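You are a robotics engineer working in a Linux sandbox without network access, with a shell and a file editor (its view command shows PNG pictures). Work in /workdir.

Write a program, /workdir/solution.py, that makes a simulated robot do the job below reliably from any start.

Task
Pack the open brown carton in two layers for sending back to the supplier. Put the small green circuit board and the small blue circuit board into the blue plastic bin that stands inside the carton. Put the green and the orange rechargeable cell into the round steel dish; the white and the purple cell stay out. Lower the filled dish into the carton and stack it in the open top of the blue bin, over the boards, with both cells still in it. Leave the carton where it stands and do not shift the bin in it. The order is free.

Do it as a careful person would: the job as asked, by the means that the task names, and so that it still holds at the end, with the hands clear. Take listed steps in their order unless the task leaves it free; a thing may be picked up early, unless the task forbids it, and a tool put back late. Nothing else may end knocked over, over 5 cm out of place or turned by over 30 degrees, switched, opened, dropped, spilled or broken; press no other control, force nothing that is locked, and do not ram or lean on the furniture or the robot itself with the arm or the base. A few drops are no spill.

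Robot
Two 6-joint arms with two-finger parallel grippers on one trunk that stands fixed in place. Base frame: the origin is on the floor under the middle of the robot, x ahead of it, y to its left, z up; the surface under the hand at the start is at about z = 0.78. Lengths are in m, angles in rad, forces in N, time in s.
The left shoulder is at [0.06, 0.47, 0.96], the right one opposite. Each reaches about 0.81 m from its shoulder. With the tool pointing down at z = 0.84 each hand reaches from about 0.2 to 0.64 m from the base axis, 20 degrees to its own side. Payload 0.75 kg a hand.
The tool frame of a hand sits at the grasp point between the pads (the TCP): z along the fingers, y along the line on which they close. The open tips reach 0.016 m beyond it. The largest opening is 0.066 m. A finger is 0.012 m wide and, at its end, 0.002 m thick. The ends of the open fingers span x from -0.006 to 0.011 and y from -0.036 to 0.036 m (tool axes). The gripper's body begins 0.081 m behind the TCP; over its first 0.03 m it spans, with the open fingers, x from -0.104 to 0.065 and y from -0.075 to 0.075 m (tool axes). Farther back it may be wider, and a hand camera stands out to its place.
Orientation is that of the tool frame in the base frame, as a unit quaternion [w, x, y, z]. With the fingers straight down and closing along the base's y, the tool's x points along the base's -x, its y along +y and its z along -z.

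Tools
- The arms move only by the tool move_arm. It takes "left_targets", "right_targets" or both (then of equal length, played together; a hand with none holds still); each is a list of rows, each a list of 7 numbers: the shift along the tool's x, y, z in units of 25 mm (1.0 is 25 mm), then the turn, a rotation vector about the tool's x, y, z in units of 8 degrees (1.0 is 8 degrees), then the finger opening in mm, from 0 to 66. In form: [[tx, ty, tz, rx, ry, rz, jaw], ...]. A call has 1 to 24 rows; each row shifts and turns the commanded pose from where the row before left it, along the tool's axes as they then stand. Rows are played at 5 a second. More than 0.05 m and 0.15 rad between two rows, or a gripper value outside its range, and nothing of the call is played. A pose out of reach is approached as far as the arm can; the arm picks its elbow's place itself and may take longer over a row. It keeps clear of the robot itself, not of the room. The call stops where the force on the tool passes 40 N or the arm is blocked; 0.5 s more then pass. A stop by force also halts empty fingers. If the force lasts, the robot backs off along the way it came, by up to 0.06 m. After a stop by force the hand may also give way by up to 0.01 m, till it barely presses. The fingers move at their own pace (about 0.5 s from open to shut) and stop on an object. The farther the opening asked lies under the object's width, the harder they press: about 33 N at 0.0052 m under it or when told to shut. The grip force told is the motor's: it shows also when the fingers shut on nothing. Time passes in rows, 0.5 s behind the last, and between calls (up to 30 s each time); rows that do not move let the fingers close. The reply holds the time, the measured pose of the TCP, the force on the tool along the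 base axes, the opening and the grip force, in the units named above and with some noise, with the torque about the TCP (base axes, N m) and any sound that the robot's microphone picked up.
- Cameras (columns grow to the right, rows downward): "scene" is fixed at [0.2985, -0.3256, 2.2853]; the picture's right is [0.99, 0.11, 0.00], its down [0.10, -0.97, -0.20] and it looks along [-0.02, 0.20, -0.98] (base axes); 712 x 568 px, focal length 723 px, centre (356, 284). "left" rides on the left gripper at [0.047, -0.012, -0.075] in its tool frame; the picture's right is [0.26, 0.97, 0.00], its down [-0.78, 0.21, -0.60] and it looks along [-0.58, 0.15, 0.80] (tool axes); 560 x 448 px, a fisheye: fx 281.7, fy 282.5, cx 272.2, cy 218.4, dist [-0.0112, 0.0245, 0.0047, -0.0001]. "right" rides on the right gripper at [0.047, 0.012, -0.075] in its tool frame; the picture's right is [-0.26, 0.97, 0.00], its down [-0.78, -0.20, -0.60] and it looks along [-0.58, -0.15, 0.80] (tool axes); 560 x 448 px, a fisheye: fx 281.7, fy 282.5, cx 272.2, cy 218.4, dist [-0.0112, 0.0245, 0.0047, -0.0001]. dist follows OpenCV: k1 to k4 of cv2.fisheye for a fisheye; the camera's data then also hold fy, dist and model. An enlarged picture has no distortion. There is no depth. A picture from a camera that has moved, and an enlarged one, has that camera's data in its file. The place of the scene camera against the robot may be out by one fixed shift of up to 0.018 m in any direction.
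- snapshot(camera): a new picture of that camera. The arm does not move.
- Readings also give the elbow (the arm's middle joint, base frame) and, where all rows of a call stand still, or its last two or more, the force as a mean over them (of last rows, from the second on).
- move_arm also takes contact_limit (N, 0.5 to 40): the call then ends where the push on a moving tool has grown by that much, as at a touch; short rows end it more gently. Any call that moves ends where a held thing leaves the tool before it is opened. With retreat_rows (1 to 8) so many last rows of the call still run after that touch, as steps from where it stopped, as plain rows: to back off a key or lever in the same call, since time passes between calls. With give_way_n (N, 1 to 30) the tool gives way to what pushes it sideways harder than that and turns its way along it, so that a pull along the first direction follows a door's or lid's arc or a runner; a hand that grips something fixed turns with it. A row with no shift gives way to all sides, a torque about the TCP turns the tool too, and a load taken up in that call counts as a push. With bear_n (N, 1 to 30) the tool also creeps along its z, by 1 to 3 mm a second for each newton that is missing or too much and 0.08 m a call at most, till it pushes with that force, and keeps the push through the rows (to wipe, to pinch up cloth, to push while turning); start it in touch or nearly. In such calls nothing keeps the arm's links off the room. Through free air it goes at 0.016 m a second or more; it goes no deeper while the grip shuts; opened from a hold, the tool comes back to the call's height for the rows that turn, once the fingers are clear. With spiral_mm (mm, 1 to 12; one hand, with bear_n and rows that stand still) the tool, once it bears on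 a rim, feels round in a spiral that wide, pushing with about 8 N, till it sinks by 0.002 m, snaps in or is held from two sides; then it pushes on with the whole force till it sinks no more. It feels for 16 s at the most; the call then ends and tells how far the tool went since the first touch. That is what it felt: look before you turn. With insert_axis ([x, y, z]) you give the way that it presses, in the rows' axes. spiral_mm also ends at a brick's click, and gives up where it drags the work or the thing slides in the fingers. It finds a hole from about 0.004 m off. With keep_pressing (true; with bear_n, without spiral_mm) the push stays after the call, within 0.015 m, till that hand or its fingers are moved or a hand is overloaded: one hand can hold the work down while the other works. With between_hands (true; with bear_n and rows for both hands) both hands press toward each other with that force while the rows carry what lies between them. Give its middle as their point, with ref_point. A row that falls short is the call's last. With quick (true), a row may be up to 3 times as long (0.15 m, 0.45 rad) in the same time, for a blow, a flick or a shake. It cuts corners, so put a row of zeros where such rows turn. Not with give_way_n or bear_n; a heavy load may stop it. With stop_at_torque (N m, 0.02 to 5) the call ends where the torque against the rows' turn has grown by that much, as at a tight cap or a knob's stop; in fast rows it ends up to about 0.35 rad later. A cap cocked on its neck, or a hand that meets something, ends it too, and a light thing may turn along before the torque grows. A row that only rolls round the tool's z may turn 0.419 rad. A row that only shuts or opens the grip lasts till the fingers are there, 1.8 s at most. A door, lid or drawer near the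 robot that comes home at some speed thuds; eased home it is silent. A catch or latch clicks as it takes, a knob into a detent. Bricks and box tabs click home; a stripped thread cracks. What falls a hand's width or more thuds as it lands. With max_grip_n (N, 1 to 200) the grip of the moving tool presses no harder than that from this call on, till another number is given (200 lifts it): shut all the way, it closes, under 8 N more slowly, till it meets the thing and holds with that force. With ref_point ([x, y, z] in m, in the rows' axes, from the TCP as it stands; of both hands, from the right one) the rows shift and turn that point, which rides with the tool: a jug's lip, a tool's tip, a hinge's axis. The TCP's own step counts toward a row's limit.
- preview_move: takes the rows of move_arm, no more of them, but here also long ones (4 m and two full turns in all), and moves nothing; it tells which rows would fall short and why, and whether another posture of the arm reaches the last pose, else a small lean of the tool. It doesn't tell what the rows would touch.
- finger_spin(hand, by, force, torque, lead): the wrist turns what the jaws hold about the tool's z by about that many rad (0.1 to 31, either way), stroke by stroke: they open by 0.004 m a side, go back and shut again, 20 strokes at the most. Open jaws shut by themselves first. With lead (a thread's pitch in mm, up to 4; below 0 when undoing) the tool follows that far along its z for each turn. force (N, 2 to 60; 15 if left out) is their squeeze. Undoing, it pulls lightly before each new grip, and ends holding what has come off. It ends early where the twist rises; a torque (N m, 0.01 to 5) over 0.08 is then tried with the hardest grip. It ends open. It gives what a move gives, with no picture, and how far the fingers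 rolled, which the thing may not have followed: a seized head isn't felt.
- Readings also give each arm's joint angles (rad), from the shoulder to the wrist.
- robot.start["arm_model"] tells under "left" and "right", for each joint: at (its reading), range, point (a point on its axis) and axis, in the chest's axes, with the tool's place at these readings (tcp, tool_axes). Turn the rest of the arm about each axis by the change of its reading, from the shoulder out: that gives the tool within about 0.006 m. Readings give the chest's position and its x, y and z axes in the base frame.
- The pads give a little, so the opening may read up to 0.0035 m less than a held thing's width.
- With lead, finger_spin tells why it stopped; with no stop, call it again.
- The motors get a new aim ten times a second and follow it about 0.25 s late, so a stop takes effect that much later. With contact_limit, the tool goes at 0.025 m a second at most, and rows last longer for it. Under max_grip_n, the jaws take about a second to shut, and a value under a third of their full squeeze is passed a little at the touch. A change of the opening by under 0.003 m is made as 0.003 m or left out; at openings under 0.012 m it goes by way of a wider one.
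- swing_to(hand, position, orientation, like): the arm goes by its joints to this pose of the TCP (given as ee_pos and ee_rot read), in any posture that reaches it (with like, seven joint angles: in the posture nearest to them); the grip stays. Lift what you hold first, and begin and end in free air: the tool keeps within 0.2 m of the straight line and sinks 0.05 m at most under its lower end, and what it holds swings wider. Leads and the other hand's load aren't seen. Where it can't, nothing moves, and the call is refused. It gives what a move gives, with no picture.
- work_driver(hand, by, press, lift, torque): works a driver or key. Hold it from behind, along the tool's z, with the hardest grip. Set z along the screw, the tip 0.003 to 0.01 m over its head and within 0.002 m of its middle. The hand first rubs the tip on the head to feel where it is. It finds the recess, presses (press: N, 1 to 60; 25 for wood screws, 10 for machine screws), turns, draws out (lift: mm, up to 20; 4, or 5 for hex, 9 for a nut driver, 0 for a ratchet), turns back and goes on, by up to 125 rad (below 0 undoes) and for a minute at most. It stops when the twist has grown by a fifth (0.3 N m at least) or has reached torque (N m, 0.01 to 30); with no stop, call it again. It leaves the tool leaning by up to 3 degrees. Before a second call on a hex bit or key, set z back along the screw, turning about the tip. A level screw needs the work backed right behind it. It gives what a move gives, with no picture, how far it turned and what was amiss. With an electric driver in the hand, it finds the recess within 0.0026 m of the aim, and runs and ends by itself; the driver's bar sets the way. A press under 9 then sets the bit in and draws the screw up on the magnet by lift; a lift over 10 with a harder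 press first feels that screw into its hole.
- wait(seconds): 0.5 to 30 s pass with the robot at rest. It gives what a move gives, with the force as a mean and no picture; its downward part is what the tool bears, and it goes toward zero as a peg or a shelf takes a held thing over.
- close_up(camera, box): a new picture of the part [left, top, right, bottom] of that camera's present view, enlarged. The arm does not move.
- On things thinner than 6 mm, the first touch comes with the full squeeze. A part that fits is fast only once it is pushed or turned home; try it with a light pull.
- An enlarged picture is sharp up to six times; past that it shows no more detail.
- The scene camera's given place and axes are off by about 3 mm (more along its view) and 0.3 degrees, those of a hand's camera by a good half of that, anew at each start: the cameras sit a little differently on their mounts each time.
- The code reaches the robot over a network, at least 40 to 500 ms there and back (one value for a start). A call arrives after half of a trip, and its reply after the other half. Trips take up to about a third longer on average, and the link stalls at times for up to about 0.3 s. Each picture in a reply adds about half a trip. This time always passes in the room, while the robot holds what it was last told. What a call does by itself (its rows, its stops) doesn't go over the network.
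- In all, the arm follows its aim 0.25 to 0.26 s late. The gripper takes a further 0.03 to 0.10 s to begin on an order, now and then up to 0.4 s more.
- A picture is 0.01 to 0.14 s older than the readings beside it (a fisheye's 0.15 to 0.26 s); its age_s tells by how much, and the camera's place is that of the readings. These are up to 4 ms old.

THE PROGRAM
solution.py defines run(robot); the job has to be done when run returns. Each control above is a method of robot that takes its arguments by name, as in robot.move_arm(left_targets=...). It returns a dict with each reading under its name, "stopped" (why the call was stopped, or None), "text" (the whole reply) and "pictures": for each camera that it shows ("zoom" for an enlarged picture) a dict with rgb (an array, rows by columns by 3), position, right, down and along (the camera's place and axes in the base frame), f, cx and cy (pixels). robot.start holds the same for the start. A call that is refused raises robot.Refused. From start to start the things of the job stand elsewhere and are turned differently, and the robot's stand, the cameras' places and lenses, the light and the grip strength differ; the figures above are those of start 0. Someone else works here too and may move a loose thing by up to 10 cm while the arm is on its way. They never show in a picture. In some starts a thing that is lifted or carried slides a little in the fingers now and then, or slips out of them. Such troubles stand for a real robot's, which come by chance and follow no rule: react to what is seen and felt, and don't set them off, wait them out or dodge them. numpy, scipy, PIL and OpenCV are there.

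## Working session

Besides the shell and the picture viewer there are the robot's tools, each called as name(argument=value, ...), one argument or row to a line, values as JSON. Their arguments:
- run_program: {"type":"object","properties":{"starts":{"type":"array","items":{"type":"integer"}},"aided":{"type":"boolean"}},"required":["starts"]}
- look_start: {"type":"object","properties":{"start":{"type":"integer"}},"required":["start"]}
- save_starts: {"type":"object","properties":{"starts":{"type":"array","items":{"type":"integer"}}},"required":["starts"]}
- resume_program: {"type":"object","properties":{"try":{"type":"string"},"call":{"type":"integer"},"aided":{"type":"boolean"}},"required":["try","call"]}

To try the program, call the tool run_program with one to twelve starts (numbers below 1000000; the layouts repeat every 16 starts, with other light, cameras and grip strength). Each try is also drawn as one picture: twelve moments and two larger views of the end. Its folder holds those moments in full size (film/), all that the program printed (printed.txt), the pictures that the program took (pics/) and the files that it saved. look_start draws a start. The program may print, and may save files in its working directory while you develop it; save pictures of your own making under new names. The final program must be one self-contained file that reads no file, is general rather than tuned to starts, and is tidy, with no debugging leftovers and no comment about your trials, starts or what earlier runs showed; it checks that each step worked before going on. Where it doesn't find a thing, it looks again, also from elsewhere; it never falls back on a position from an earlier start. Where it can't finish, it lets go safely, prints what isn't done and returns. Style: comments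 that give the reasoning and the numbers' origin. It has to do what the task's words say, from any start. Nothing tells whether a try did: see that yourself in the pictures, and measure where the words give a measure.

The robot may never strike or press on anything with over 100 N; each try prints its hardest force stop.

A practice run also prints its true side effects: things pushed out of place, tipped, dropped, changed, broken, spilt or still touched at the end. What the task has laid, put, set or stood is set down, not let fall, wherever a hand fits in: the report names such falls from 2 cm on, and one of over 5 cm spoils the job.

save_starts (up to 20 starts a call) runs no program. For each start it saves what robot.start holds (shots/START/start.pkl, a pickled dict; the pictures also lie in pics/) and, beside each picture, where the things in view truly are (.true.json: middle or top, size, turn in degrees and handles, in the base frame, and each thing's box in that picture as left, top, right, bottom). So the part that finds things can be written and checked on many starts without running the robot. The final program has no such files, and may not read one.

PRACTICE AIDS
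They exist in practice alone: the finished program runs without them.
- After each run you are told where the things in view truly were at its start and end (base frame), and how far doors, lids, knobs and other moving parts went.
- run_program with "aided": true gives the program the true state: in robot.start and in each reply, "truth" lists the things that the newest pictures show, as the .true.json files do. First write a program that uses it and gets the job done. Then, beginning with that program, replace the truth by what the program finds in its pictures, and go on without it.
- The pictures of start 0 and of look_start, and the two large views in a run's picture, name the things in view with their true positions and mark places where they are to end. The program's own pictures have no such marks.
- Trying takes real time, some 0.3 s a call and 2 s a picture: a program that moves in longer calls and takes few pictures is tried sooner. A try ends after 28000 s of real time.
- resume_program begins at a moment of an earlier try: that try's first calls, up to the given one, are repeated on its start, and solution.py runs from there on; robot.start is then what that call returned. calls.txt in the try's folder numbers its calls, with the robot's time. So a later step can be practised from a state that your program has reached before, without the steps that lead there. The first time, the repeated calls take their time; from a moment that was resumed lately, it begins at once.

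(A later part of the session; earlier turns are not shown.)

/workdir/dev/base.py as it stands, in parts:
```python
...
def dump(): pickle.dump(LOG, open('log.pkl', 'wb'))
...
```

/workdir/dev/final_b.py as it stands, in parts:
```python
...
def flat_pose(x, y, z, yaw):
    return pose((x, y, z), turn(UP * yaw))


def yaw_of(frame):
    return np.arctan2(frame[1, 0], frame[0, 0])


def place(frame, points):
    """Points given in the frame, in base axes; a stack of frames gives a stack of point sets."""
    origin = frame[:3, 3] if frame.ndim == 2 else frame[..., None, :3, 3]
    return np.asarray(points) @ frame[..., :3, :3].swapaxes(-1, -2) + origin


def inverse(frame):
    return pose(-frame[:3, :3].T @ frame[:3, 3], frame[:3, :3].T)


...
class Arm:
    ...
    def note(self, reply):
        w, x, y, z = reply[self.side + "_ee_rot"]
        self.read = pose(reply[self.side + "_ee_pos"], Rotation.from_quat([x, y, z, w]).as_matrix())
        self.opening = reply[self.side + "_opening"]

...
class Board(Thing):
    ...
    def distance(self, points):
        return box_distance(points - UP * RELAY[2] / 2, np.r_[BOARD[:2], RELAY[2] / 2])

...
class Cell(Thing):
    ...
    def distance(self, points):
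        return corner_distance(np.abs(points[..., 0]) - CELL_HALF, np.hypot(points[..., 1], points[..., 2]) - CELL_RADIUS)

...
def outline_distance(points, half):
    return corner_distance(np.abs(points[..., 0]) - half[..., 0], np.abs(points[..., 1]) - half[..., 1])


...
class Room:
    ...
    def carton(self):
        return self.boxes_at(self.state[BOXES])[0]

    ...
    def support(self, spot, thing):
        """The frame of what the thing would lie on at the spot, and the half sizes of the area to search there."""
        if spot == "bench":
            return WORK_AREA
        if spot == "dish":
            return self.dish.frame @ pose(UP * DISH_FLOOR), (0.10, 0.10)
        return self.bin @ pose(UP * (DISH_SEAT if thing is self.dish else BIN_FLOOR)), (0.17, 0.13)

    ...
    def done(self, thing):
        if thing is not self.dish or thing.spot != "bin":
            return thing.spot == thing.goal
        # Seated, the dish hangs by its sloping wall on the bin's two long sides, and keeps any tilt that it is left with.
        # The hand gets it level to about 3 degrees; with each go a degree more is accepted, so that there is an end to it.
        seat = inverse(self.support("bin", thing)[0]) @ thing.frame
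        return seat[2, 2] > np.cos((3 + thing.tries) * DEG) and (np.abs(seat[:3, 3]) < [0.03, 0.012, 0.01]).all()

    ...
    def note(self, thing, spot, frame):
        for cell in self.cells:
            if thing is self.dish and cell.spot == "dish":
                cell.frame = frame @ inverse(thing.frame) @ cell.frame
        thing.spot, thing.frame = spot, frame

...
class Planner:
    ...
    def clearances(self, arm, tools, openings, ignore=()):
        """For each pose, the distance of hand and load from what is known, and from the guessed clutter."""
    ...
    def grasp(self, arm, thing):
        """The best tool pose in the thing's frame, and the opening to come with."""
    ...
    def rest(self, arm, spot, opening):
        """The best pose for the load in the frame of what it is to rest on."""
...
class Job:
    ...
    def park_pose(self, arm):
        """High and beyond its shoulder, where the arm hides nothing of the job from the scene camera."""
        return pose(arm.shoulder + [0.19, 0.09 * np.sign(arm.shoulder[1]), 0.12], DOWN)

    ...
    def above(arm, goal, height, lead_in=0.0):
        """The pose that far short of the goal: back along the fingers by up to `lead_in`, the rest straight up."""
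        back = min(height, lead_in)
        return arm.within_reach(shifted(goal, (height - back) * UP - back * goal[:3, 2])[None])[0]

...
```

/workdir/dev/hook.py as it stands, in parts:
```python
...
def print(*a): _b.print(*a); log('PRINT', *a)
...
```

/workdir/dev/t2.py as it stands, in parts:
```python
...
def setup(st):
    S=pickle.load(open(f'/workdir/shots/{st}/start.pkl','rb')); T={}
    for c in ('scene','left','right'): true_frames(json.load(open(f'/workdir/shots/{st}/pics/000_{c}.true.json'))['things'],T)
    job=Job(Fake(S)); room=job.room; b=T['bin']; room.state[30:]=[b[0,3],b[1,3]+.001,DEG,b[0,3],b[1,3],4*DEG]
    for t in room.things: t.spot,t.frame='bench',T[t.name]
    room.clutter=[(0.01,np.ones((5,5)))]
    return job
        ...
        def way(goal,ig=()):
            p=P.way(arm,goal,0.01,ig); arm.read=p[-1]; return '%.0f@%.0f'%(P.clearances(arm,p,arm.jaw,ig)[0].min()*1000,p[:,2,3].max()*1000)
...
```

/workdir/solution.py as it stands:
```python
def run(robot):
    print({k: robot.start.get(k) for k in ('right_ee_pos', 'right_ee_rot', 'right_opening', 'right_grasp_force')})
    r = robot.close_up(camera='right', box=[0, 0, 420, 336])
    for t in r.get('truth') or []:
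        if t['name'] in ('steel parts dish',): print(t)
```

View /tmp/m0.png

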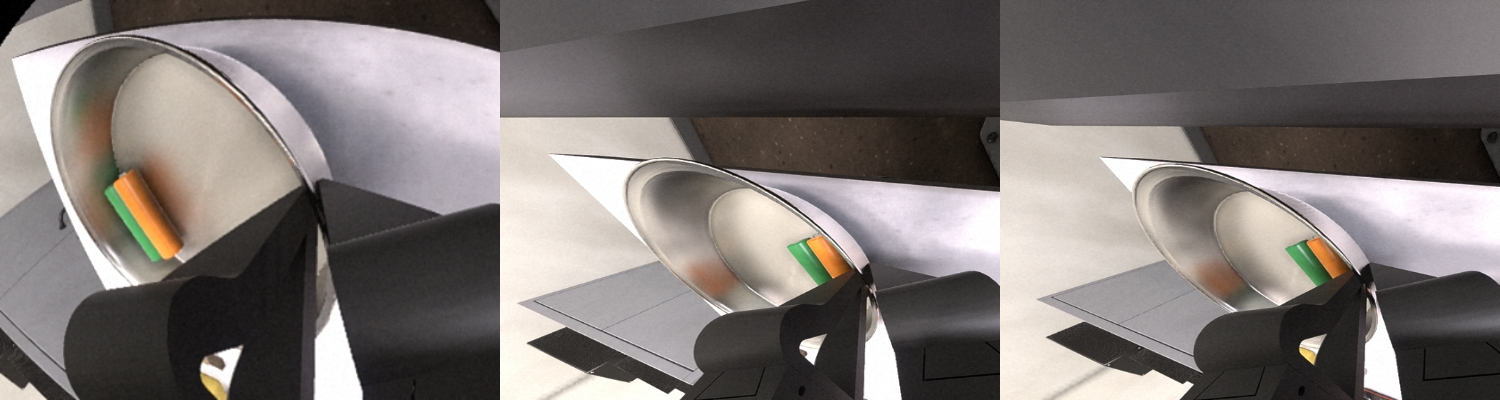

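```bash
cd /workdir; for f in runs/0[2-4]*/printed.txt; do n=$(grep -cE "does not hang|slipped" $f); [ $n -gt 0 ] && echo "$(echo $f | cut -d/ -f2) $(grep -E 'does not hang|slipped' $f | sed -E 's/Setback: the (green |blue |orange )?//; s/ does not hang.*/-slid/; s/ slipped.*/-out/' | tr '\n' ' ')"; done; ls -d runs/0[2-4]* | wc -l; cat dev/stops.py | head -12; grep -n "" runs/042_start303/calls.txt | grep -iv "snapshot\|close_up" | awk -F: '{print $2}' | grep -i "stop" | head
```

```text
023_start14 board-out 
023_start35 board-slid dish-out 
024_start14 board-out board-slid 
024_start35 board-slid 
024_start7 dish-slid 
029_start109 board-slid 
029_start116 board-slid dish-out 
030_start109 board-slid 
033_start124 dish-out dish-out 
033_start125 board-out 
033_start130 board-slid board-slid board-slid 
034_start208 dish-slid 
042_start301 dish-slid dish-slid 
042_start306 dish-slid 
042_start309 dish-slid 
94
exec(open('/workdir/dev/lib.py').read())
for f in [r for a in sys.argv[1:] for r in sorted(glob.glob('/workdir/runs/%s*/log.pkl'%a))]:
    L=pickle.load(open(f,'rb')); big=[]; g=[]
    for i,(n,k,r) in enumerate(L):
        if n!='move_arm': continue
        s='left' if 'left_targets' in k else 'right'; F=np.linalg.norm(r[s+'_wrist_force']); el=r[s+'_joint angles'][3]
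        if k[s+'_targets'][0][6]==0 and r[s+'_opening']<0.006 and s=='right': g.append(r[s+'_grasp_force'])
        if r['stopped']: print('   STOP',f.split('/')[-2],i,s,len(k[s+'_targets']),np.array(r[s+'_ee_pos'])*1000,'el %.2f F %.0f'%(el,F),r['stopped'][:14],r['stopped'][30:62])
        elif F>30: big.append('%s#%d %.0fN el%.2f'%(s[0],i,F,el))
    print(f.split('/')[-2],'grip %.0f'%np.median(g or [0]),*big[:6],sep=' | ')
```

```bash
cd /workdir; python3 dev/t8.py 400 23; python3 dev/t7.py 200 23; python3 dev/t7.py 160 4
```

```text
209 fails 10
{'st': 11, 'seed': 11, 'name': 'green cell', 'at': array([ 333., -178.]), 'yaw': -82, 'fail': 'the right hand has no room or reach to take the green cell'}
{'st': 14, 'seed': 14, 'name': 'green cell', 'at': array([ 365., -150.]), 'yaw': -77, 'fail': 'the right hand has no room or reach to take the green cell'}
{'st': 14, 'seed': 30, 'name': 'green cell', 'at': array([ 358., -155.]), 'yaw': -86, 'fail': 'the right hand has no room or reach to take the green cell'}
{'st': 3, 'seed': 51, 'name': 'green cell', 'at': array([ 351., -143.]), 'yaw': 6, 'fail': 'the right hand has no room or reach to take the green cell'}
{'st': 11, 'seed': 107, 'name': 'green cell', 'at': array([ 326., -175.]), 'yaw': -77, 'fail': 'the right hand has no room or reach to take the green cell'}
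{'st': 3, 'seed': 163, 'name': 'green cell', 'at': array([ 366., -151.]), 'yaw': 18, 'fail': 'the right hand has no room or reach to take the green cell'}
{'st': 14, 'seed': 174, 'name': 'green cell', 'at': array([ 376., -174.]), 'yaw': -72, 'fail': 'the right hand has no room or reach to take the green cell'}
{'st': 14, 'seed': 318, 'name': 'green cell', 'at': array([ 370., -152.]), 'yaw': -83, 'fail': 'the right hand has no room or reach to take the green cell'}
{'st': 8, 'seed': 344, 'name': 'green cell', 'at': array([ 445., -133.]), 'yaw': 18, 'fail': 'the right hand has no room or reach to take the green cell'}
{'st': 3, 'seed': 355, 'name': 'green cell', 'at': array([ 340., -140.]), 'yaw': 26, 'fail': 'the right hand has no room or reach to take the green cell'}
op 34 141 z [1. 1. 1. 5.] low [1. 1. 1. 1.] lean [ 0. 15. 29. 46.]
op 66 58 z [1. 1. 1. 1.] low [1. 1. 1. 1.] lean [ 6. 22. 37. 45.]
200 fails 3
{'st': 3, 'seed': 51, 'name': 'green cell', 'at': array([ 351., -143.]), 'yaw': 6, 'fail': 'the right hand has no room or reach to take the green cell'}
{'st': 11, 'seed': 107, 'name': 'green cell', 'at': array([ 326., -175.]), 'yaw': -77, 'fail': 'the right hand has no room or reach to take the green cell'}
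{'st': 14, 'seed': 174, 'name': 'green cell', 'at': array([ 376., -174.]), 'yaw': -72, 'fail': 'the right hand has no room or reach to take the green cell'}
op 34 162 z [1. 1. 1. 4.] low [1. 1. 1. 1.] lean [ 0.   0.  10.9 46. ]
op 66 35 z [1. 1. 1. 1.] low [1. 1. 1. 1.] lean [ 0.  20.  38.2 45. ]
160 fails 0
op 26 160 z [-1. -1. -1. -1.] low [-7. -6. -6. -6.] lean [21. 21. 21. 21.]
```

```bash
cd /workdir; cat > dev/t10.py <<'E'
exec(open('/workdir/dev/t2.py').read().split("if __name__=='__main__':\n    for st")[0])
rows=[]
for st in range(16):
    room=setup(st).room; cy=room.carton[1,3]
    P=[t.frame[:2,3]-[0,cy] for t in room.things]
    gaps=[outline_distance(place(inverse(room.carton),place(t.frame,t.points)),CARTON).min() for t in room.things]
    def g(a,b): a,b=room.things[a],room.things[b]; return b.distance(place(inverse(b.frame),place(a.frame,a.points))).min()
    rows.append(np.r_[cy,np.ravel(P),gaps,g(0,1),g(2,3),g(2,4),g(3,4)]*1000)
rows=np.array(rows).round().astype(int)
print('cy gb(x,y) bb(x,y) gc(x,y) oc(x,y) dish(x,y) | carton gaps x5 | b-b c-c gc-d oc-d'); print(np.array([rows.min(0),np.sort(rows,0)[1],np.median(rows,0),rows.max(0)]).astype(int))
print(rows[:,[0,5,6,7,8,9,10]].T)
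E
python3 dev/t10.py
```

```text
cy gb(x,y) bb(x,y) gc(x,y) oc(x,y) dish(x,y) | carton gaps x5 | b-b c-c gc-d oc-d
[[   0  238  187  326  179  395 -338  331 -437  261 -353   33   29   23   47   23   21   31   63   39]
 [   0  255  206  329  179  399 -322  334 -407  261 -340   65   36   26   67   48   23   41   63   43]
 [  25  289  310  408  293  429 -235  395 -328  279 -290  156  137  116  210  109   52   77   80   96]
 [ 100  410  350  457  344  460 -139  458 -165  328 -204  209  185  228  309  172   97  192  137  169]]
[[   0    0    0    0   50   50    0   50    0   50   50    0   50  100    0  100]
 [ 430  413  457  425  458  399  435  443  450  407  460  395  433  428  421  414]
 [-322 -321 -245 -183 -294 -252 -282 -292 -225 -202 -213 -174 -338 -139 -163 -152]
 [ 440  385  441  433  367  384  397  334  388  331  445  458  450  455  382  393]
 [-437 -396 -401 -407 -357 -181 -210 -191 -165 -229 -372 -305 -250 -353 -351 -278]
 [ 271  276  270  261  283  264  279  295  285  291  323  266  280  328  282  261]
 [-313 -261 -335 -229 -240 -330 -241 -333 -306 -353 -233 -252 -340 -331 -204 -275]]
```

```bash
cd /workdir; cat > dev/t11.py <<'E'
# Monte Carlo over synthetic layouts
import os; os.environ['OMP_NUM_THREADS']=os.environ['OPENBLAS_NUM_THREADS']='1'
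exec(open('/workdir/dev/t2.py').read().split("if __name__=='__main__':\n    for st")[0])
from multiprocessing import Pool
RANGES=[((.235,.46),(.17,.36))]*2+[((.32,.46),(-.44,-.13))]*2+[((.255,.335),(-.36,-.19))]
def layout(seed):
    rng=np.random.default_rng(seed); job=setup(seed%16); room=job.room; cy=room.carton[1,3]; done=[]
    for i in (4,0,1,2,3):
        t=room.things[i]; (x0,x1),(y0,y1)=RANGES[i]
        while True:
            f=flat_pose(rng.uniform(x0,x1),cy+rng.uniform(y0,y1),t.frame[2,3],rng.uniform(-np.pi,np.pi)*(i!=4)); pts=place(f,t.points)
            if pts[:,0].min()>.18 and outline_distance(place(inverse(room.carton),pts),CARTON).min()>.02 and all(o.distance(place(inverse(o.frame),pts)).min()>(.03 if o is room.dish else .02) for o in done): break
        t.frame=f; done.append(t)
    return job
def one(seed):
    job=layout(seed); room=job.room; P=job.planner; R=[]
    for t in room.things:
        f=t.frame; arm=min(room.arms,key=lambda arm:np.linalg.norm(arm.shoulder-f[:3,3])); arm.read=job.park_pose(arm)
        out=dict(seed=seed,name=t.name,at=np.round((f[:2,3]-[0,room.carton[1,3]])*1000),yaw=round(yaw_of(f)/DEG)); R.append(out)
        try:
            grip,arm.jaw=P.grasp(arm,t); g=f@grip; out.update(lean=round(np.arccos(-g[2,2])/DEG),op=round(arm.jaw*1000),c=round(P.clearances(arm,g[None],arm.jaw,[t])[0][0]*1000))
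            for h,ig in ((.09,()),(max(.03,t.lead_in),[t])): arm.read=P.way(arm,job.above(arm,g,h,t.lead_in),.01,ig)[-1]
            arm.load,arm.held,arm.width=t,inverse(grip),{'b':.025 if arm.jaw>.04 else .019,'c':.05 if arm.jaw>.06 else .014,'d':.003}[t.name.split()[-1][0]]; t.spot='hand'; t.arm=arm; arm.jaw=arm.width
            sup=room.support(t.goal,t)[0]; rest=P.rest(arm,t.goal,arm.width+.011)
            out.update(z=round((rest[2,3]-t.rest)*1000))
            room.note(t,t.goal,sup@flat_pose(*rest[:2,3],t.rest,yaw_of(rest)))
        except Setback as e: out['fail']=str(e); t.spot='bench'
        arm.load=None
    return R
if __name__=='__main__':
    with Pool(2) as p: R=sum(p.map(one,range(int(sys.argv[1]),int(sys.argv[2]))),[])
    pickle.dump(R,open('/tmp/mc2.pkl','wb'))
    print(len(R)//5,'layouts; fails',sum('fail' in r for r in R),'high',sum(r.get('z',0)>19 for r in R),'tight',sum(r.get('c',99)<5 for r in R))
    for r in R:
        if 'fail' in r or r.get('z',0)>19: print(*r.values())
E
time python3 dev/t11.py 0 260
```

```text
260 layouts; fails 4 high 24 tight 1
0 green board [239. 325.] 149 17 30 60 26
9 blue board [236. 328.] 174 15 30 89 21
13 orange cell [ 429. -136.] 14 the right hand has no room or reach to take the orange cell
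21 blue board [330. 191.] 165 0 43 16 20
28 green board [242. 180.] -61 39 43 14 the left hand has no room or reach to set the green board down
31 blue board [247. 204.] 172 9 30 12 21
40 blue board [342. 234.] 37 0 43 40 20
48 blue board [282. 190.] -149 30 30 14 the left hand has no room or reach to set the blue board down
52 green board [236. 275.] 169 16 30 63 24
52 blue board [325. 173.] -92 20 30 15 24
65 blue board [298. 178.] -128 23 30 15 26
68 blue board [264. 270.] 40 0 43 81 21
70 blue board [273. 179.] -95 17 30 15 23
72 blue board [364. 180.] -75 16 30 15 22
74 blue board [236. 312.] 169 16 30 85 22
79 green board [243. 187.] -135 18 30 15 23
92 green board [244. 199.] -108 7 30 15 21
96 blue board [256. 353.] 147 20 43 70 20
121 blue board [242. 318.] 62 7 43 94 20
137 blue board [237. 356.] -155 41 43 24 the left hand has no room or reach to set the blue board down
165 blue board [260. 357.] 179 9 30 93 20
175 green board [245. 191.] -67 31 43 14 23
176 blue board [419. 205.] -103 4 30 15 21
189 blue board [278. 181.] -91 15 30 15 20
201 blue board [292. 187.] -104 15 30 15 20
204 green board [248. 222.] 170 8 30 30 20
211 blue board [265. 316.] 164 25 43 63 22
252 blue board [249. 350.] 160 12 30 91 22
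real	9m33.446s
user	18m4.990s
sys	0m37.038s
```

```bash
cd /workdir && cat dev/mk.sh && dev/mk.sh final && cmp solution.py dev/final_b.py && wc -l solution.py parts/*
```

```text
#!/bin/bash
cd /workdir; cat parts/p[0-9]*.py > solution.py; [ "$1" = final ] || cat dev/hook.py $1 >> solution.py; python -m py_compile solution.py; wc -l solution.py
1630 solution.py
  1630 solution.py
   107 parts/p1.py
   125 parts/p2.py
   274 parts/p3.py
   144 parts/p4.py
   527 parts/p5.py
   119 parts/p6.py
   334 parts/p7.py
  3260 total
```

```bash
cd /workdir && cat parts/p7.py
```

```text
# ---------------------------------------------------------------- the job

TRIES = 8       # so many goes at one thing, and it is given up
# A load crosses the carton's rim so high that it still clears it if it slides to the fingertips or swings down on the way.
OVER_CARTON = BENCH + CARTON[2] + 0.045


class Job:
    def __init__(self, robot):
        self.room = Room(robot)
        self.planner = Planner(self.room)
        self.calibrated = set()
        self.troubles = (Setback, robot.Refused, ValueError)     # the last is from a fit that breaks down

    # ------------ moving

    def go(self, arm, path):
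        """Follow the path; whether it ran to its end."""
        stopped = arm.follow(path)
        if arm.load is not None and (arm.opening < 0.5 * arm.width or "left the tool" in (stopped or "")):
            thing, arm.load, frame = arm.load, None, arm.tool @ arm.held
            in_bin = thing in self.room.boards and self.room.lies_in("bin", frame)      # unless it turns up elsewhere
            self.room.note(thing, "bin" if in_bin else None, frame)
            raise Setback(f"the {thing.name} slipped out of the fingers")
        return not stopped

    def creep(self, arm, path):
        """Follow a path of 5 mm rows, four at a time, till the tool falls behind; whether it got through.
        The force reading is no help: friction shifts it by 20 to 50 N whenever a joint turns round, and so can trip
        the force stop in free air. But the arm yields a millimetre to about 1.3 N, so such a stretch presses
        with little more than 25 N, and a stop takes that push away before the next go."""
        for stretch in np.array_split(path, (len(path) + 3) // 4):
            end = stretch[-1]
            ahead = unit(end[:3, 3] - arm.tool[:3, 3])
            if not (self.go(arm, stretch) or any(self.go(arm, arm.between(arm.tool, end, 0.005)) for _ in range(2))):
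                return False
            if (end[:3, 3] - arm.tool[:3, 3]) @ ahead > 0.012:
                arm.ease(end)
                return False
        return True

    def travel(self, arm, goal, gently=False, ignore=()):
        """The dish is carried slowly, since its cells roll; five rows are played a second. After a stop the rest is crept."""
        pace = 0.03 if arm.load is None else 0.012 if arm.load is self.room.dish else 0.02
        if gently or not self.go(arm, self.planner.way(arm, goal, pace, ignore)):
            if not self.creep(arm, self.planner.way(arm, goal, 0.005, ignore)):
                raise Setback(f"the {arm.side} hand is blocked")

    def park_pose(self, arm):
        """High and beyond its shoulder, where the arm hides nothing of the job from the scene camera."""
        return pose(arm.shoulder + [0.19, 0.09 * np.sign(arm.shoulder[1]), 0.12], DOWN)

    def park(self, arm):
        if gap(arm.tool, self.park_pose(arm)) > 0.05:
            self.travel(arm, self.park_pose(arm))

    @staticmethod
    def above(arm, goal, height, lead_in=0.0):
        """The pose that far short of the goal: back along the fingers by up to `lead_in`, the rest straight up."""
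        back = min(height, lead_in)
        return arm.within_reach(shifted(goal, (height - back) * UP - back * goal[:3, 2])[None])[0]

    # ------------ looking

    def look(self, arm, things=()):
        """Take a picture with the hand's camera, and bring up to date the hand's place, its load and the things."""
        room = self.room
        view = room.hand_view(arm)
        view.load_seen = arm.load is not None and room.see_load(view, arm)
        view.boxes_seen = room.see_boxes(view)
        view.seen = [thing for thing in things if room.locate(view, thing, thing.spot, thing.frame[:3, 3])]
        return view

    def calibrate(self, arm):
        """Look at the carton from three postures: that tells the joints' offsets, and ties the hand to the scene camera."""
        if arm in self.calibrated:
            return
        towards = unit((self.room.carton[:3, 3] - arm.shoulder) * [1, 1, 0])
        bearing, seen = np.arctan2(towards[1], towards[0]), 0
        for aside, back, pitch in ((0.0, 0.22, 0.0), (-0.7, 0.20, 0.25), (0.7, 0.18, -0.15), (0.3, 0.15, 0.0), (-0.3, 0.15, 0.1)):
            position = self.room.carton[:3, 3] - back * heading(bearing + aside) + UP * (CARTON[2] + 0.08)
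            self.travel(arm, self.above(arm, pose(position, tool_axes(bearing + aside, pitch)), 0))
            seen += self.look(arm).boxes_seen
            if seen == 3:
                break
        if seen < 2:
            raise Setback(f"the {arm.side} hand's camera does not make out the carton")
        self.calibrated.add(arm)

    def find(self, whole, thing):
        """Search the scene camera's picture for the thing, and make sure on an enlarged one. The dish is always
        enlarged, since its glare can wash out the cells in the whole picture."""
        room = self.room
        return any(room.locate(room.scene_view(whole, frame[:3, 3], 0.11), thing, spot, frame[:3, 3], learn=False)
                   for spot in room.spots(thing)
                   for frame in ([room.dish.frame] if spot == "dish" else room.candidates(whole, thing, spot)))

    def survey(self):
        """With the arms out of the way, see where everything is now."""
        room = self.room
        for arm in room.arms:
            self.park(arm)
        whole = room.scene_view()
        if not room.clutter or min(room.fit_boxes(whole, 0.006)[1].found) < 0.5:
            if not room.find_boxes(whole):
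                raise Setback("the carton is not to be seen")
        things = [thing for thing in [room.dish] + room.cells + room.boards if not room.carried(thing)]
        for thing in things:
            if thing.spot == "dish" and room.dish.spot is None:
                thing.spot = None
            elif thing in room.boards and thing.spot == "bin":      # it may lie unseen, in the shade or behind a wall
                if room.dish.spot != "bin":                         # and under the dish it can't get away
                    self.find(whole, thing)
            elif not self.find(whole, thing):
                thing.spot = None
        room.map_clutter(whole)
        for thing in things:
            if thing.spot is None and thing.tries < TRIES:
                self.search(thing)

    def search(self, thing):
        """Look for a thing that the scene camera doesn't show with the hands' cameras:
        where it was last, in the carton and about the bench."""
        room = self.room
        last = (room.carton if thing.frame is None else thing.frame)[:3, 3]
        for arm in sorted(room.arms, key=lambda arm: (arm.load is not None, np.linalg.norm(arm.shoulder - last))):
            if arm.load is None:
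                arm.jaw = WIDE_OPEN     # else the fingers hide most of the view
            self.calibrate(arm)
            around = [arm.shoulder + 0.28 * heading(-np.sign(arm.shoulder[1]) * angle * DEG) for angle in (50, 25, 0, -25)]
            for point in [last, room.carton[:3, 3]] + around:
                way = (point - arm.shoulder) * [1, 1, 0]
                bearing, out = np.arctan2(way[1], way[0]), np.clip(np.linalg.norm(way) - 0.04, 0.26, 0.52)
                position = (arm.shoulder + out * heading(bearing)) * [1, 1, 0] + UP * (BENCH + CARTON[2] + 0.06)
                self.travel(arm, self.above(arm, pose(position, tool_axes(bearing)), 0))
                view = self.look(arm, [room.dish] if thing.goal == "dish" and room.dish.spot in ("bench", "bin") else [])
                if any(room.locate(view, thing, spot, position) for spot in room.spots(thing)):
                    return self.park(arm)
            self.park(arm)
        thing.tries += TRIES // 2       # a second search in vain is the last

    # ------------ taking and leaving

    def approach(self, arm, plan, look, heights, lead_in=0.0, ignore=()):
        """Close in on a pose by stages, with a look at each. plan() gives a function that tells the pose by what
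        was last seen; if that has moved much, someone has moved the thing or the load has slid, and it is planned anew."""
        aim, stage = None, 0
        for looks in range(12):
            if aim is None:
                aim = plan()
                planned, stage = aim(), 0
            goal = self.above(arm, aim(), heights[stage], lead_in)
            self.travel(arm, goal, gently=stage > 0, ignore=ignore if stage > 0 else ())
            look(stage)
            if gap(planned, aim()) > 0.015:
                aim = None
            elif stage < len(heights) - 1:
                stage += 1
            else:       # the last stretch makes good 5 mm, and more where further looks bring the hand no nearer
                aside = change_between(arm.tool, self.above(arm, aim(), heights[stage], lead_in))[:2]
                if np.linalg.norm(aside) < 0.005 + 0.001 * max(looks - len(heights), 0):
                    return aim()
        raise Setback(f"the {arm.side} hand does not get to its place")

    def lower(self, arm, goal, lead_in=0.0):
        """The last stretch; gives how far the tool stays from the goal. It is lined up 1 cm short, and after that
        only the height is made good, since the fingers may be touching. A tool that is too low is left so."""
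        free = all(self.creep(arm, arm.between(arm.tool, stop, 0.005)) for stop in (self.above(arm, goal, 0.01, lead_in), goal))
        for _ in range(2):
            high = arm.tool[2, 3] - goal[2, 3]
            if not free or high < 0.002:
                break
            down = shifted(arm.tool, -high * UP)
            free = self.go(arm, down[None])
            if free and arm.tool[2, 3] - goal[2, 3] > 0.8 * high:       # it stands on something
                arm.ease(down)
                break
        return gap(arm.tool, shifted(goal, UP * min(arm.tool[2, 3] - goal[2, 3], 0)))

    def take(self, arm, thing):
        room = self.room
        inside = [cell for cell in room.cells if thing is room.dish and cell.spot == "dish"]

        def plan():
            arm.grip, arm.jaw = self.planner.grasp(arm, thing)
            return lambda: thing.frame @ arm.grip

        def look(stage):
            if thing not in self.look(arm, [thing] + inside).seen:
                thing.missed.append(thing.frame[:3, 3])
                raise Setback(f"the {thing.name} is not where it was")

        goal = self.approach(arm, plan, look, (0.09, max(0.03, thing.lead_in)), thing.lead_in, [thing])
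        if self.lower(arm, goal, thing.lead_in) > 0.005:
            raise Setback(f"the fingers do not get down to the {thing.name}")
        arm.set_jaw(0)
        if arm.opening < thing.least_width:
            raise Setback(f"the fingers missed the {thing.name}")
        arm.load, arm.held, arm.width, arm.taken = thing, inverse(arm.tool) @ thing.frame, arm.opening, (thing.spot, arm.tool)
        thing.spot, thing.arm = "hand", arm

    def lift(self, arm, height, lead_in=0.0):
        self.go(arm, arm.between(arm.tool, self.above(arm, arm.tool, height, lead_in), 0.005))

    def check_hold(self, arm):
        """Look at the load. If it has slid or swung by more than three times the scatter of a grasp, it is put back to
        be taken anew. So is one that the camera can't make out, unless that goes on: then the opening is trusted."""
        thing, seen = arm.load, self.look(arm).load_seen
        loose = arm.slide[2] > 0.007 or np.linalg.norm(arm.slide[3:]) > 12 * DEG
        if loose if seen else thing.tries <= TRIES // 2:
            self.put_back(arm)
            raise Setback(f"the {thing.name} does not hang in the hand as it should")

    def leave(self, arm, spot):
        room, thing = self.room, arm.load
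        if spot == "bin":       # a load that has swung down would catch on the carton's rim
            short = OVER_CARTON - place(arm.tool @ arm.held, thing.points)[:, 2].min()
            self.travel(arm, self.above(arm, arm.tool, max(short, 0)))
            self.check_hold(arm)

        def plan():
            rest = self.planner.rest(arm, spot, self.release_opening(arm))
            return lambda: room.support(spot, thing)[0] @ rest @ inverse(arm.held)

        def look(stage):
            there = [other for other in room.things if other.spot == spot and thing is not room.dish]
            view = self.look(arm, [room.dish] * (spot == "dish") + there)
            if stage == 0 and not (room.dish in view.seen if spot == "dish" else view.boxes_seen):
                raise Setback(f"the {spot} is not where it was")

        over_carton = OVER_CARTON - room.support(spot, thing)[0][2, 3]
        heights = (0.08, 0.025) if spot == "dish" else (over_carton, 0.025) if thing is room.dish else (over_carton, 0.09, 0.025)
        goal = self.approach(arm, plan, look, heights)
        if self.lower(arm, goal) > 0.008:
            raise Setback(f"the {thing.name} does not get down to its place")
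        self.let_go(arm, spot)
        self.travel(arm, self.above(arm, goal, 0.09 if spot == "dish" or thing is room.dish else 0.12, thing.lead_in))
        if thing not in self.look(arm, [room.dish, thing] if spot == "dish" else [thing]).seen:
            raise Setback(f"the {thing.name} is not seen in the {spot}")

    def level(self, arm):
        """The dish went into the bin tilted, or the hand's rail would have met the carton's rim.
        It pivots on the bin's long sides, so the shut fingertips press its high side down."""
        goal, arm.jaw = self.planner.press(arm), 0
        self.approach(arm, lambda: lambda: goal, lambda stage: self.look(arm), (0.06, 0.025), ignore=[self.room.dish])
        self.lower(arm, goal)
        self.lift(arm, 0.035)

    @staticmethod
    def release_opening(arm):
        """The pads give by 3.5 mm, so this frees the thing by nearly 4 mm a side."""
        return min(arm.opening + 0.011, WIDE_OPEN)

    def let_go(self, arm, spot):
        thing, arm.load = arm.load, None
        self.room.note(thing, spot, arm.tool @ arm.held)
        arm.set_jaw(self.release_opening(arm))
        self.lift(arm, 0.035, thing.lead_in)

    def put_back(self, arm):
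        """Set the load down where it was taken from."""
        spot, tool = arm.taken
        self.travel(arm, self.above(arm, tool, 0.05))
        self.lower(arm, tool)
        self.let_go(arm, spot)

    # ------------ the whole

    def move(self, thing):
        """Bring the thing to its goal, with the nearer hand or the one that holds it."""
        room = self.room
        for needed in [thing] + [room.dish] * (thing.goal == "dish"):
            if needed.spot is None:
                raise Setback(f"the {needed.name} is not to be seen")
        nearer = min(room.arms, key=lambda arm: np.linalg.norm(arm.shoulder - thing.frame[:3, 3]))
        arm = thing.arm if thing.spot == "hand" else nearer
        if arm not in self.calibrated:
            self.calibrate(arm)
            self.survey()       # the scene camera's place is now known better
            return self.move(thing)
        if arm.load not in (None, thing):
            self.put_back(arm)
        if thing is room.dish and thing.spot == "bin":
            return self.level(arm)
        if arm.load is None:
            self.take(arm, thing)
            self.lift(arm, 0.03)
            self.check_hold(arm)
        self.leave(arm, thing.goal)

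    def pack(self):
        """Boards, cells, dish; the dish last, since it closes the bin."""
        room = self.room
        for arm in room.arms:       # the hands start well above everything
            arm.follow(arm.between(arm.tool, self.park_pose(arm), 0.03))
        failed_surveys = 0
        while failed_surveys < TRIES:
            thing = None
            try:
                self.survey()
                waiting = [thing for thing in room.things if thing.tries < TRIES and not room.done(thing)]
                if not waiting:
                    break
                thing = min(waiting, key=lambda thing: thing.spot != "hand")
                thing.tries += 1
                self.move(thing)
            except self.troubles as trouble:
                print("Setback:", trouble)
                failed_surveys += thing is None
                # A board or a cell is kept for a second go at setting it down. The dish would hang tilted meanwhile.
                self.recover(keep=thing not in (None, room.dish) and thing.tries % 2 == 1)
        self.recover(keep=False)
        for thing in room.things:
            if not room.done(thing):
                print(f"Not done: the {thing.name} is not in its place in the {thing.goal}.")

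    def recover(self, keep):
        """Empty the hands, unless their loads are to be kept, and take them out of the way."""
        for arm in self.room.arms:
            try:
                if arm.load is None and arm.jaw == 0:
                    arm.set_jaw(self.release_opening(arm))
                if arm.load is not None and not keep:
                    self.put_back(arm)
                self.park(arm)
            except self.troubles as trouble:
                print("Setback:", trouble)
                arm.follow(arm.between(arm.tool, self.above(arm, arm.tool, 0.03), 0.005))


def run(robot):
    Job(robot).pack()
```

```bash
cd /workdir && cat parts/p6.py
```

```text
# ---------------------------------------------------------------- plans

# The arm keeps clear of the robot's stand by itself, and then falls short. By preview_move, it does
# so where the hand's body, or the TCP, is both behind this x and below this z.
STAND_BODY, STAND_TCP = (0.16, 0.905), (0.205, 0.85)


def cheapest(cost, ranges):
    """The row of numbers within the ranges that costs least: the best of many tries, each bettered in ever smaller steps."""
    low, high = np.array(ranges, float).T
    random = np.random.default_rng(0)
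    tries = random.uniform(low, high, (250 * len(low), len(low)))
    costs = cost(tries)
    keep = np.argsort(costs)[:20]
    best, least = tries[keep], costs[keep]
    for step in np.geomspace(0.15, 0.01, 4 * len(low)):
        steps = random.normal(0, step, (len(best), 10, len(low))) * (random.random((len(best), 10, len(low))) < 0.6)
        tries = np.clip(best[:, None] + steps * (high - low), low, high - 1e-9)
        costs = cost(tries.reshape(-1, len(low))).reshape(len(best), -1)
        better = costs.min(1) < least
        best[better], least[better] = tries[better, costs.argmin(1)[better]], costs.min(1)[better]
        keep = np.argsort(least)[:max(5, len(best) - 1)]
        best, least = best[keep], least[keep]
    return best[:1]


class Planner:
    """Chooses grasps, places and ways that leave the hand the most room."""

    def __init__(self, room):
        self.room = room

    def clearances(self, arm, tools, openings, ignore=()):
        """For each pose, the distance of hand and load from what is known, and from the guessed clutter."""
        room, tcp = self.room, tools[:, :3, 3]
        body = place(tools, HAND_POINTS)
        points = np.concatenate([body, place(tools, finger_points(openings))], 1)
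        known = np.minimum(room.clearance(points, tcp, ignore), body[..., 2].min(1) - BENCH)
        if arm.load is not None:
            load = place(tools @ arm.held, arm.load.points)
            known = np.minimum(known, room.clearance(load, tcp, ("bin",) if arm.load is room.dish else ()))
            points = np.concatenate([points, load], 1)
        return known, room.clutter_distance(points[:, ::3])

    def pose_cost(self, arm, tools, openings, ignore=()):
        """About 1 for a clearance of 9 mm, which is three times the error with which a hand gets to a pose,
        and steeply more under 4 mm. Where it is to be had for nothing, far more room is taken."""
        known, guessed = self.clearances(arm, tools, openings, ignore)
        strain = arm.strain(tools)
        body, tcp = place(tools, HAND_POINTS), tools[:, :3, 3]
        stand = np.minimum(corner_distance(body[..., 0] - STAND_BODY[0], body[..., 2] - STAND_BODY[1]).min(-1),
                           corner_distance(tcp[:, 0] - STAND_TCP[0], tcp[:, 2] - STAND_TCP[1]))
        return ((np.maximum(0.015 - known, 0) / 0.006) ** 2 + np.maximum(0.004 - known, 0) / 0.0004 + 0.3 * np.exp(-known / 0.02)
                + np.clip((0.01 - guessed) / 0.015, 0, 1.5) + np.clip((0.012 - stand) / 0.005, 0, 8)
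                + (np.maximum(strain + 0.2, 0) / 0.2) ** 2 + 20 * (strain > 0) + 0.1 * np.abs(arm.linkage(tools)[0][:, 5]))

    def check(self, arm, tool, opening, ignore, what):
        if self.clearances(arm, tool[None], opening, ignore)[0][0] < 0.002 or arm.strain(tool) > 0:
            raise Setback(f"the {arm.side} hand has no room or reach to {what}")

    def grasp(self, arm, thing):
        """The best tool pose in the thing's frame, and the opening to come with."""
        def cost(numbers):
            grips, openings, dislike = thing.grips(numbers)
            if thing is self.room.dish:     # from outside the rim the camera sees the dish's whole outline, from inside two arcs
                dislike += 3 * (arm.camera_side * (grips[:, :2, 1] * grips[:, :2, 3]).sum(1) < 0)
            return dislike + self.pose_cost(arm, thing.frame @ grips, openings, [thing])

        grips, openings, _ = thing.grips(cheapest(cost, thing.grip_range))
        self.check(arm, thing.frame @ grips[0], openings[0], [thing], f"take the {thing.name}")
        return grips[0], openings[0]

    def rest(self, arm, spot, opening):
        """The best pose for the load in the frame of what it is to rest on."""
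        thing, support = arm.load, self.room.support(spot, arm.load)[0]

        def cost(numbers):
            rests, dislike = thing.rests(numbers)
            return dislike + self.pose_cost(arm, support @ rests @ inverse(arm.held), opening)

        rest = thing.rests(cheapest(cost, thing.rest_range))[0][0]
        self.check(arm, support @ rest @ inverse(arm.held), opening, (), f"set the {thing.name} down")
        return rest

    def press(self, arm):
        """The best tool pose for the shut fingertips on the high side of the dish's rim, at the height where
        that is level. They lie across the rim, which allows them 7 mm either way."""
        dish = self.room.dish
        high = np.arctan2(-dish.frame[1, 2], -dish.frame[0, 2])
        rim = place(dish.frame, UP * DISH_HEIGHT) + (DISH_RIM - DISH_WALL / 2) * heading(high)

        def tools(numbers):     # which way round the hand is, its pitch and its roll
            return with_pads_at(rim, tool_axes(high + np.floor(numbers[:, 0]) * np.pi, numbers[:, 1], numbers[:, 2]), 0)

        def cost(numbers):      # pitched, the tips meet the rim with a slope, and push it aside
            return np.abs(numbers[:, 1:]) @ [1 / (10 * DEG), 1 / (20 * DEG)] + self.pose_cost(arm, tools(numbers), 0, [dish])

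        tool = tools(cheapest(cost, [(0, 2), (-20 * DEG, 20 * DEG), (-25 * DEG, 25 * DEG)]))[0]
        self.check(arm, tool, 0, [dish], "level the dish")
        return tool

    def way(self, arm, goal, step, ignore=()):
        """Poses that lead to the goal: straight, or up, across and down, no higher than is needed to keep clear."""
        start, options = arm.tool, []
        for height in BENCH + np.array([0, 0.08, 0.12, 0.16, 0.20, 0.23, 0.25, 0.27]):
            stops = [start] + [shifted(end, UP * max(height - end[2, 3], 0)) for end in (start, goal)] + [goal]
            legs = [arm.between(first, second, 0.01) for first, second in zip(stops, stops[1:]) if gap(first, second) > 1e-6]
            path = arm.within_reach(np.concatenate([start[None]] + legs))
            known, guessed = self.clearances(arm, path, arm.jaw, ignore)
            tight = min(known[0], known[-1], 0.008) - 0.003 - known.min()
            cost = (np.maximum(0.02 - known, 0) ** 2 + 0.3 * np.clip(0.02 - guessed, 0, 0.02) ** 2).sum() + 2e-5 * len(path)
            options.append((max(tight, 0), cost, len(options), stops))
        tight, _, _, stops = min(options)
        if tight > 0.002:
            raise Setback(f"the {arm.side} hand has no clear way")
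        legs = [arm.between(first, second, step) for first, second in zip(stops, stops[1:]) if gap(first, second) > 1e-6]
        return arm.within_reach(np.concatenate(legs or [goal[None]]))
```

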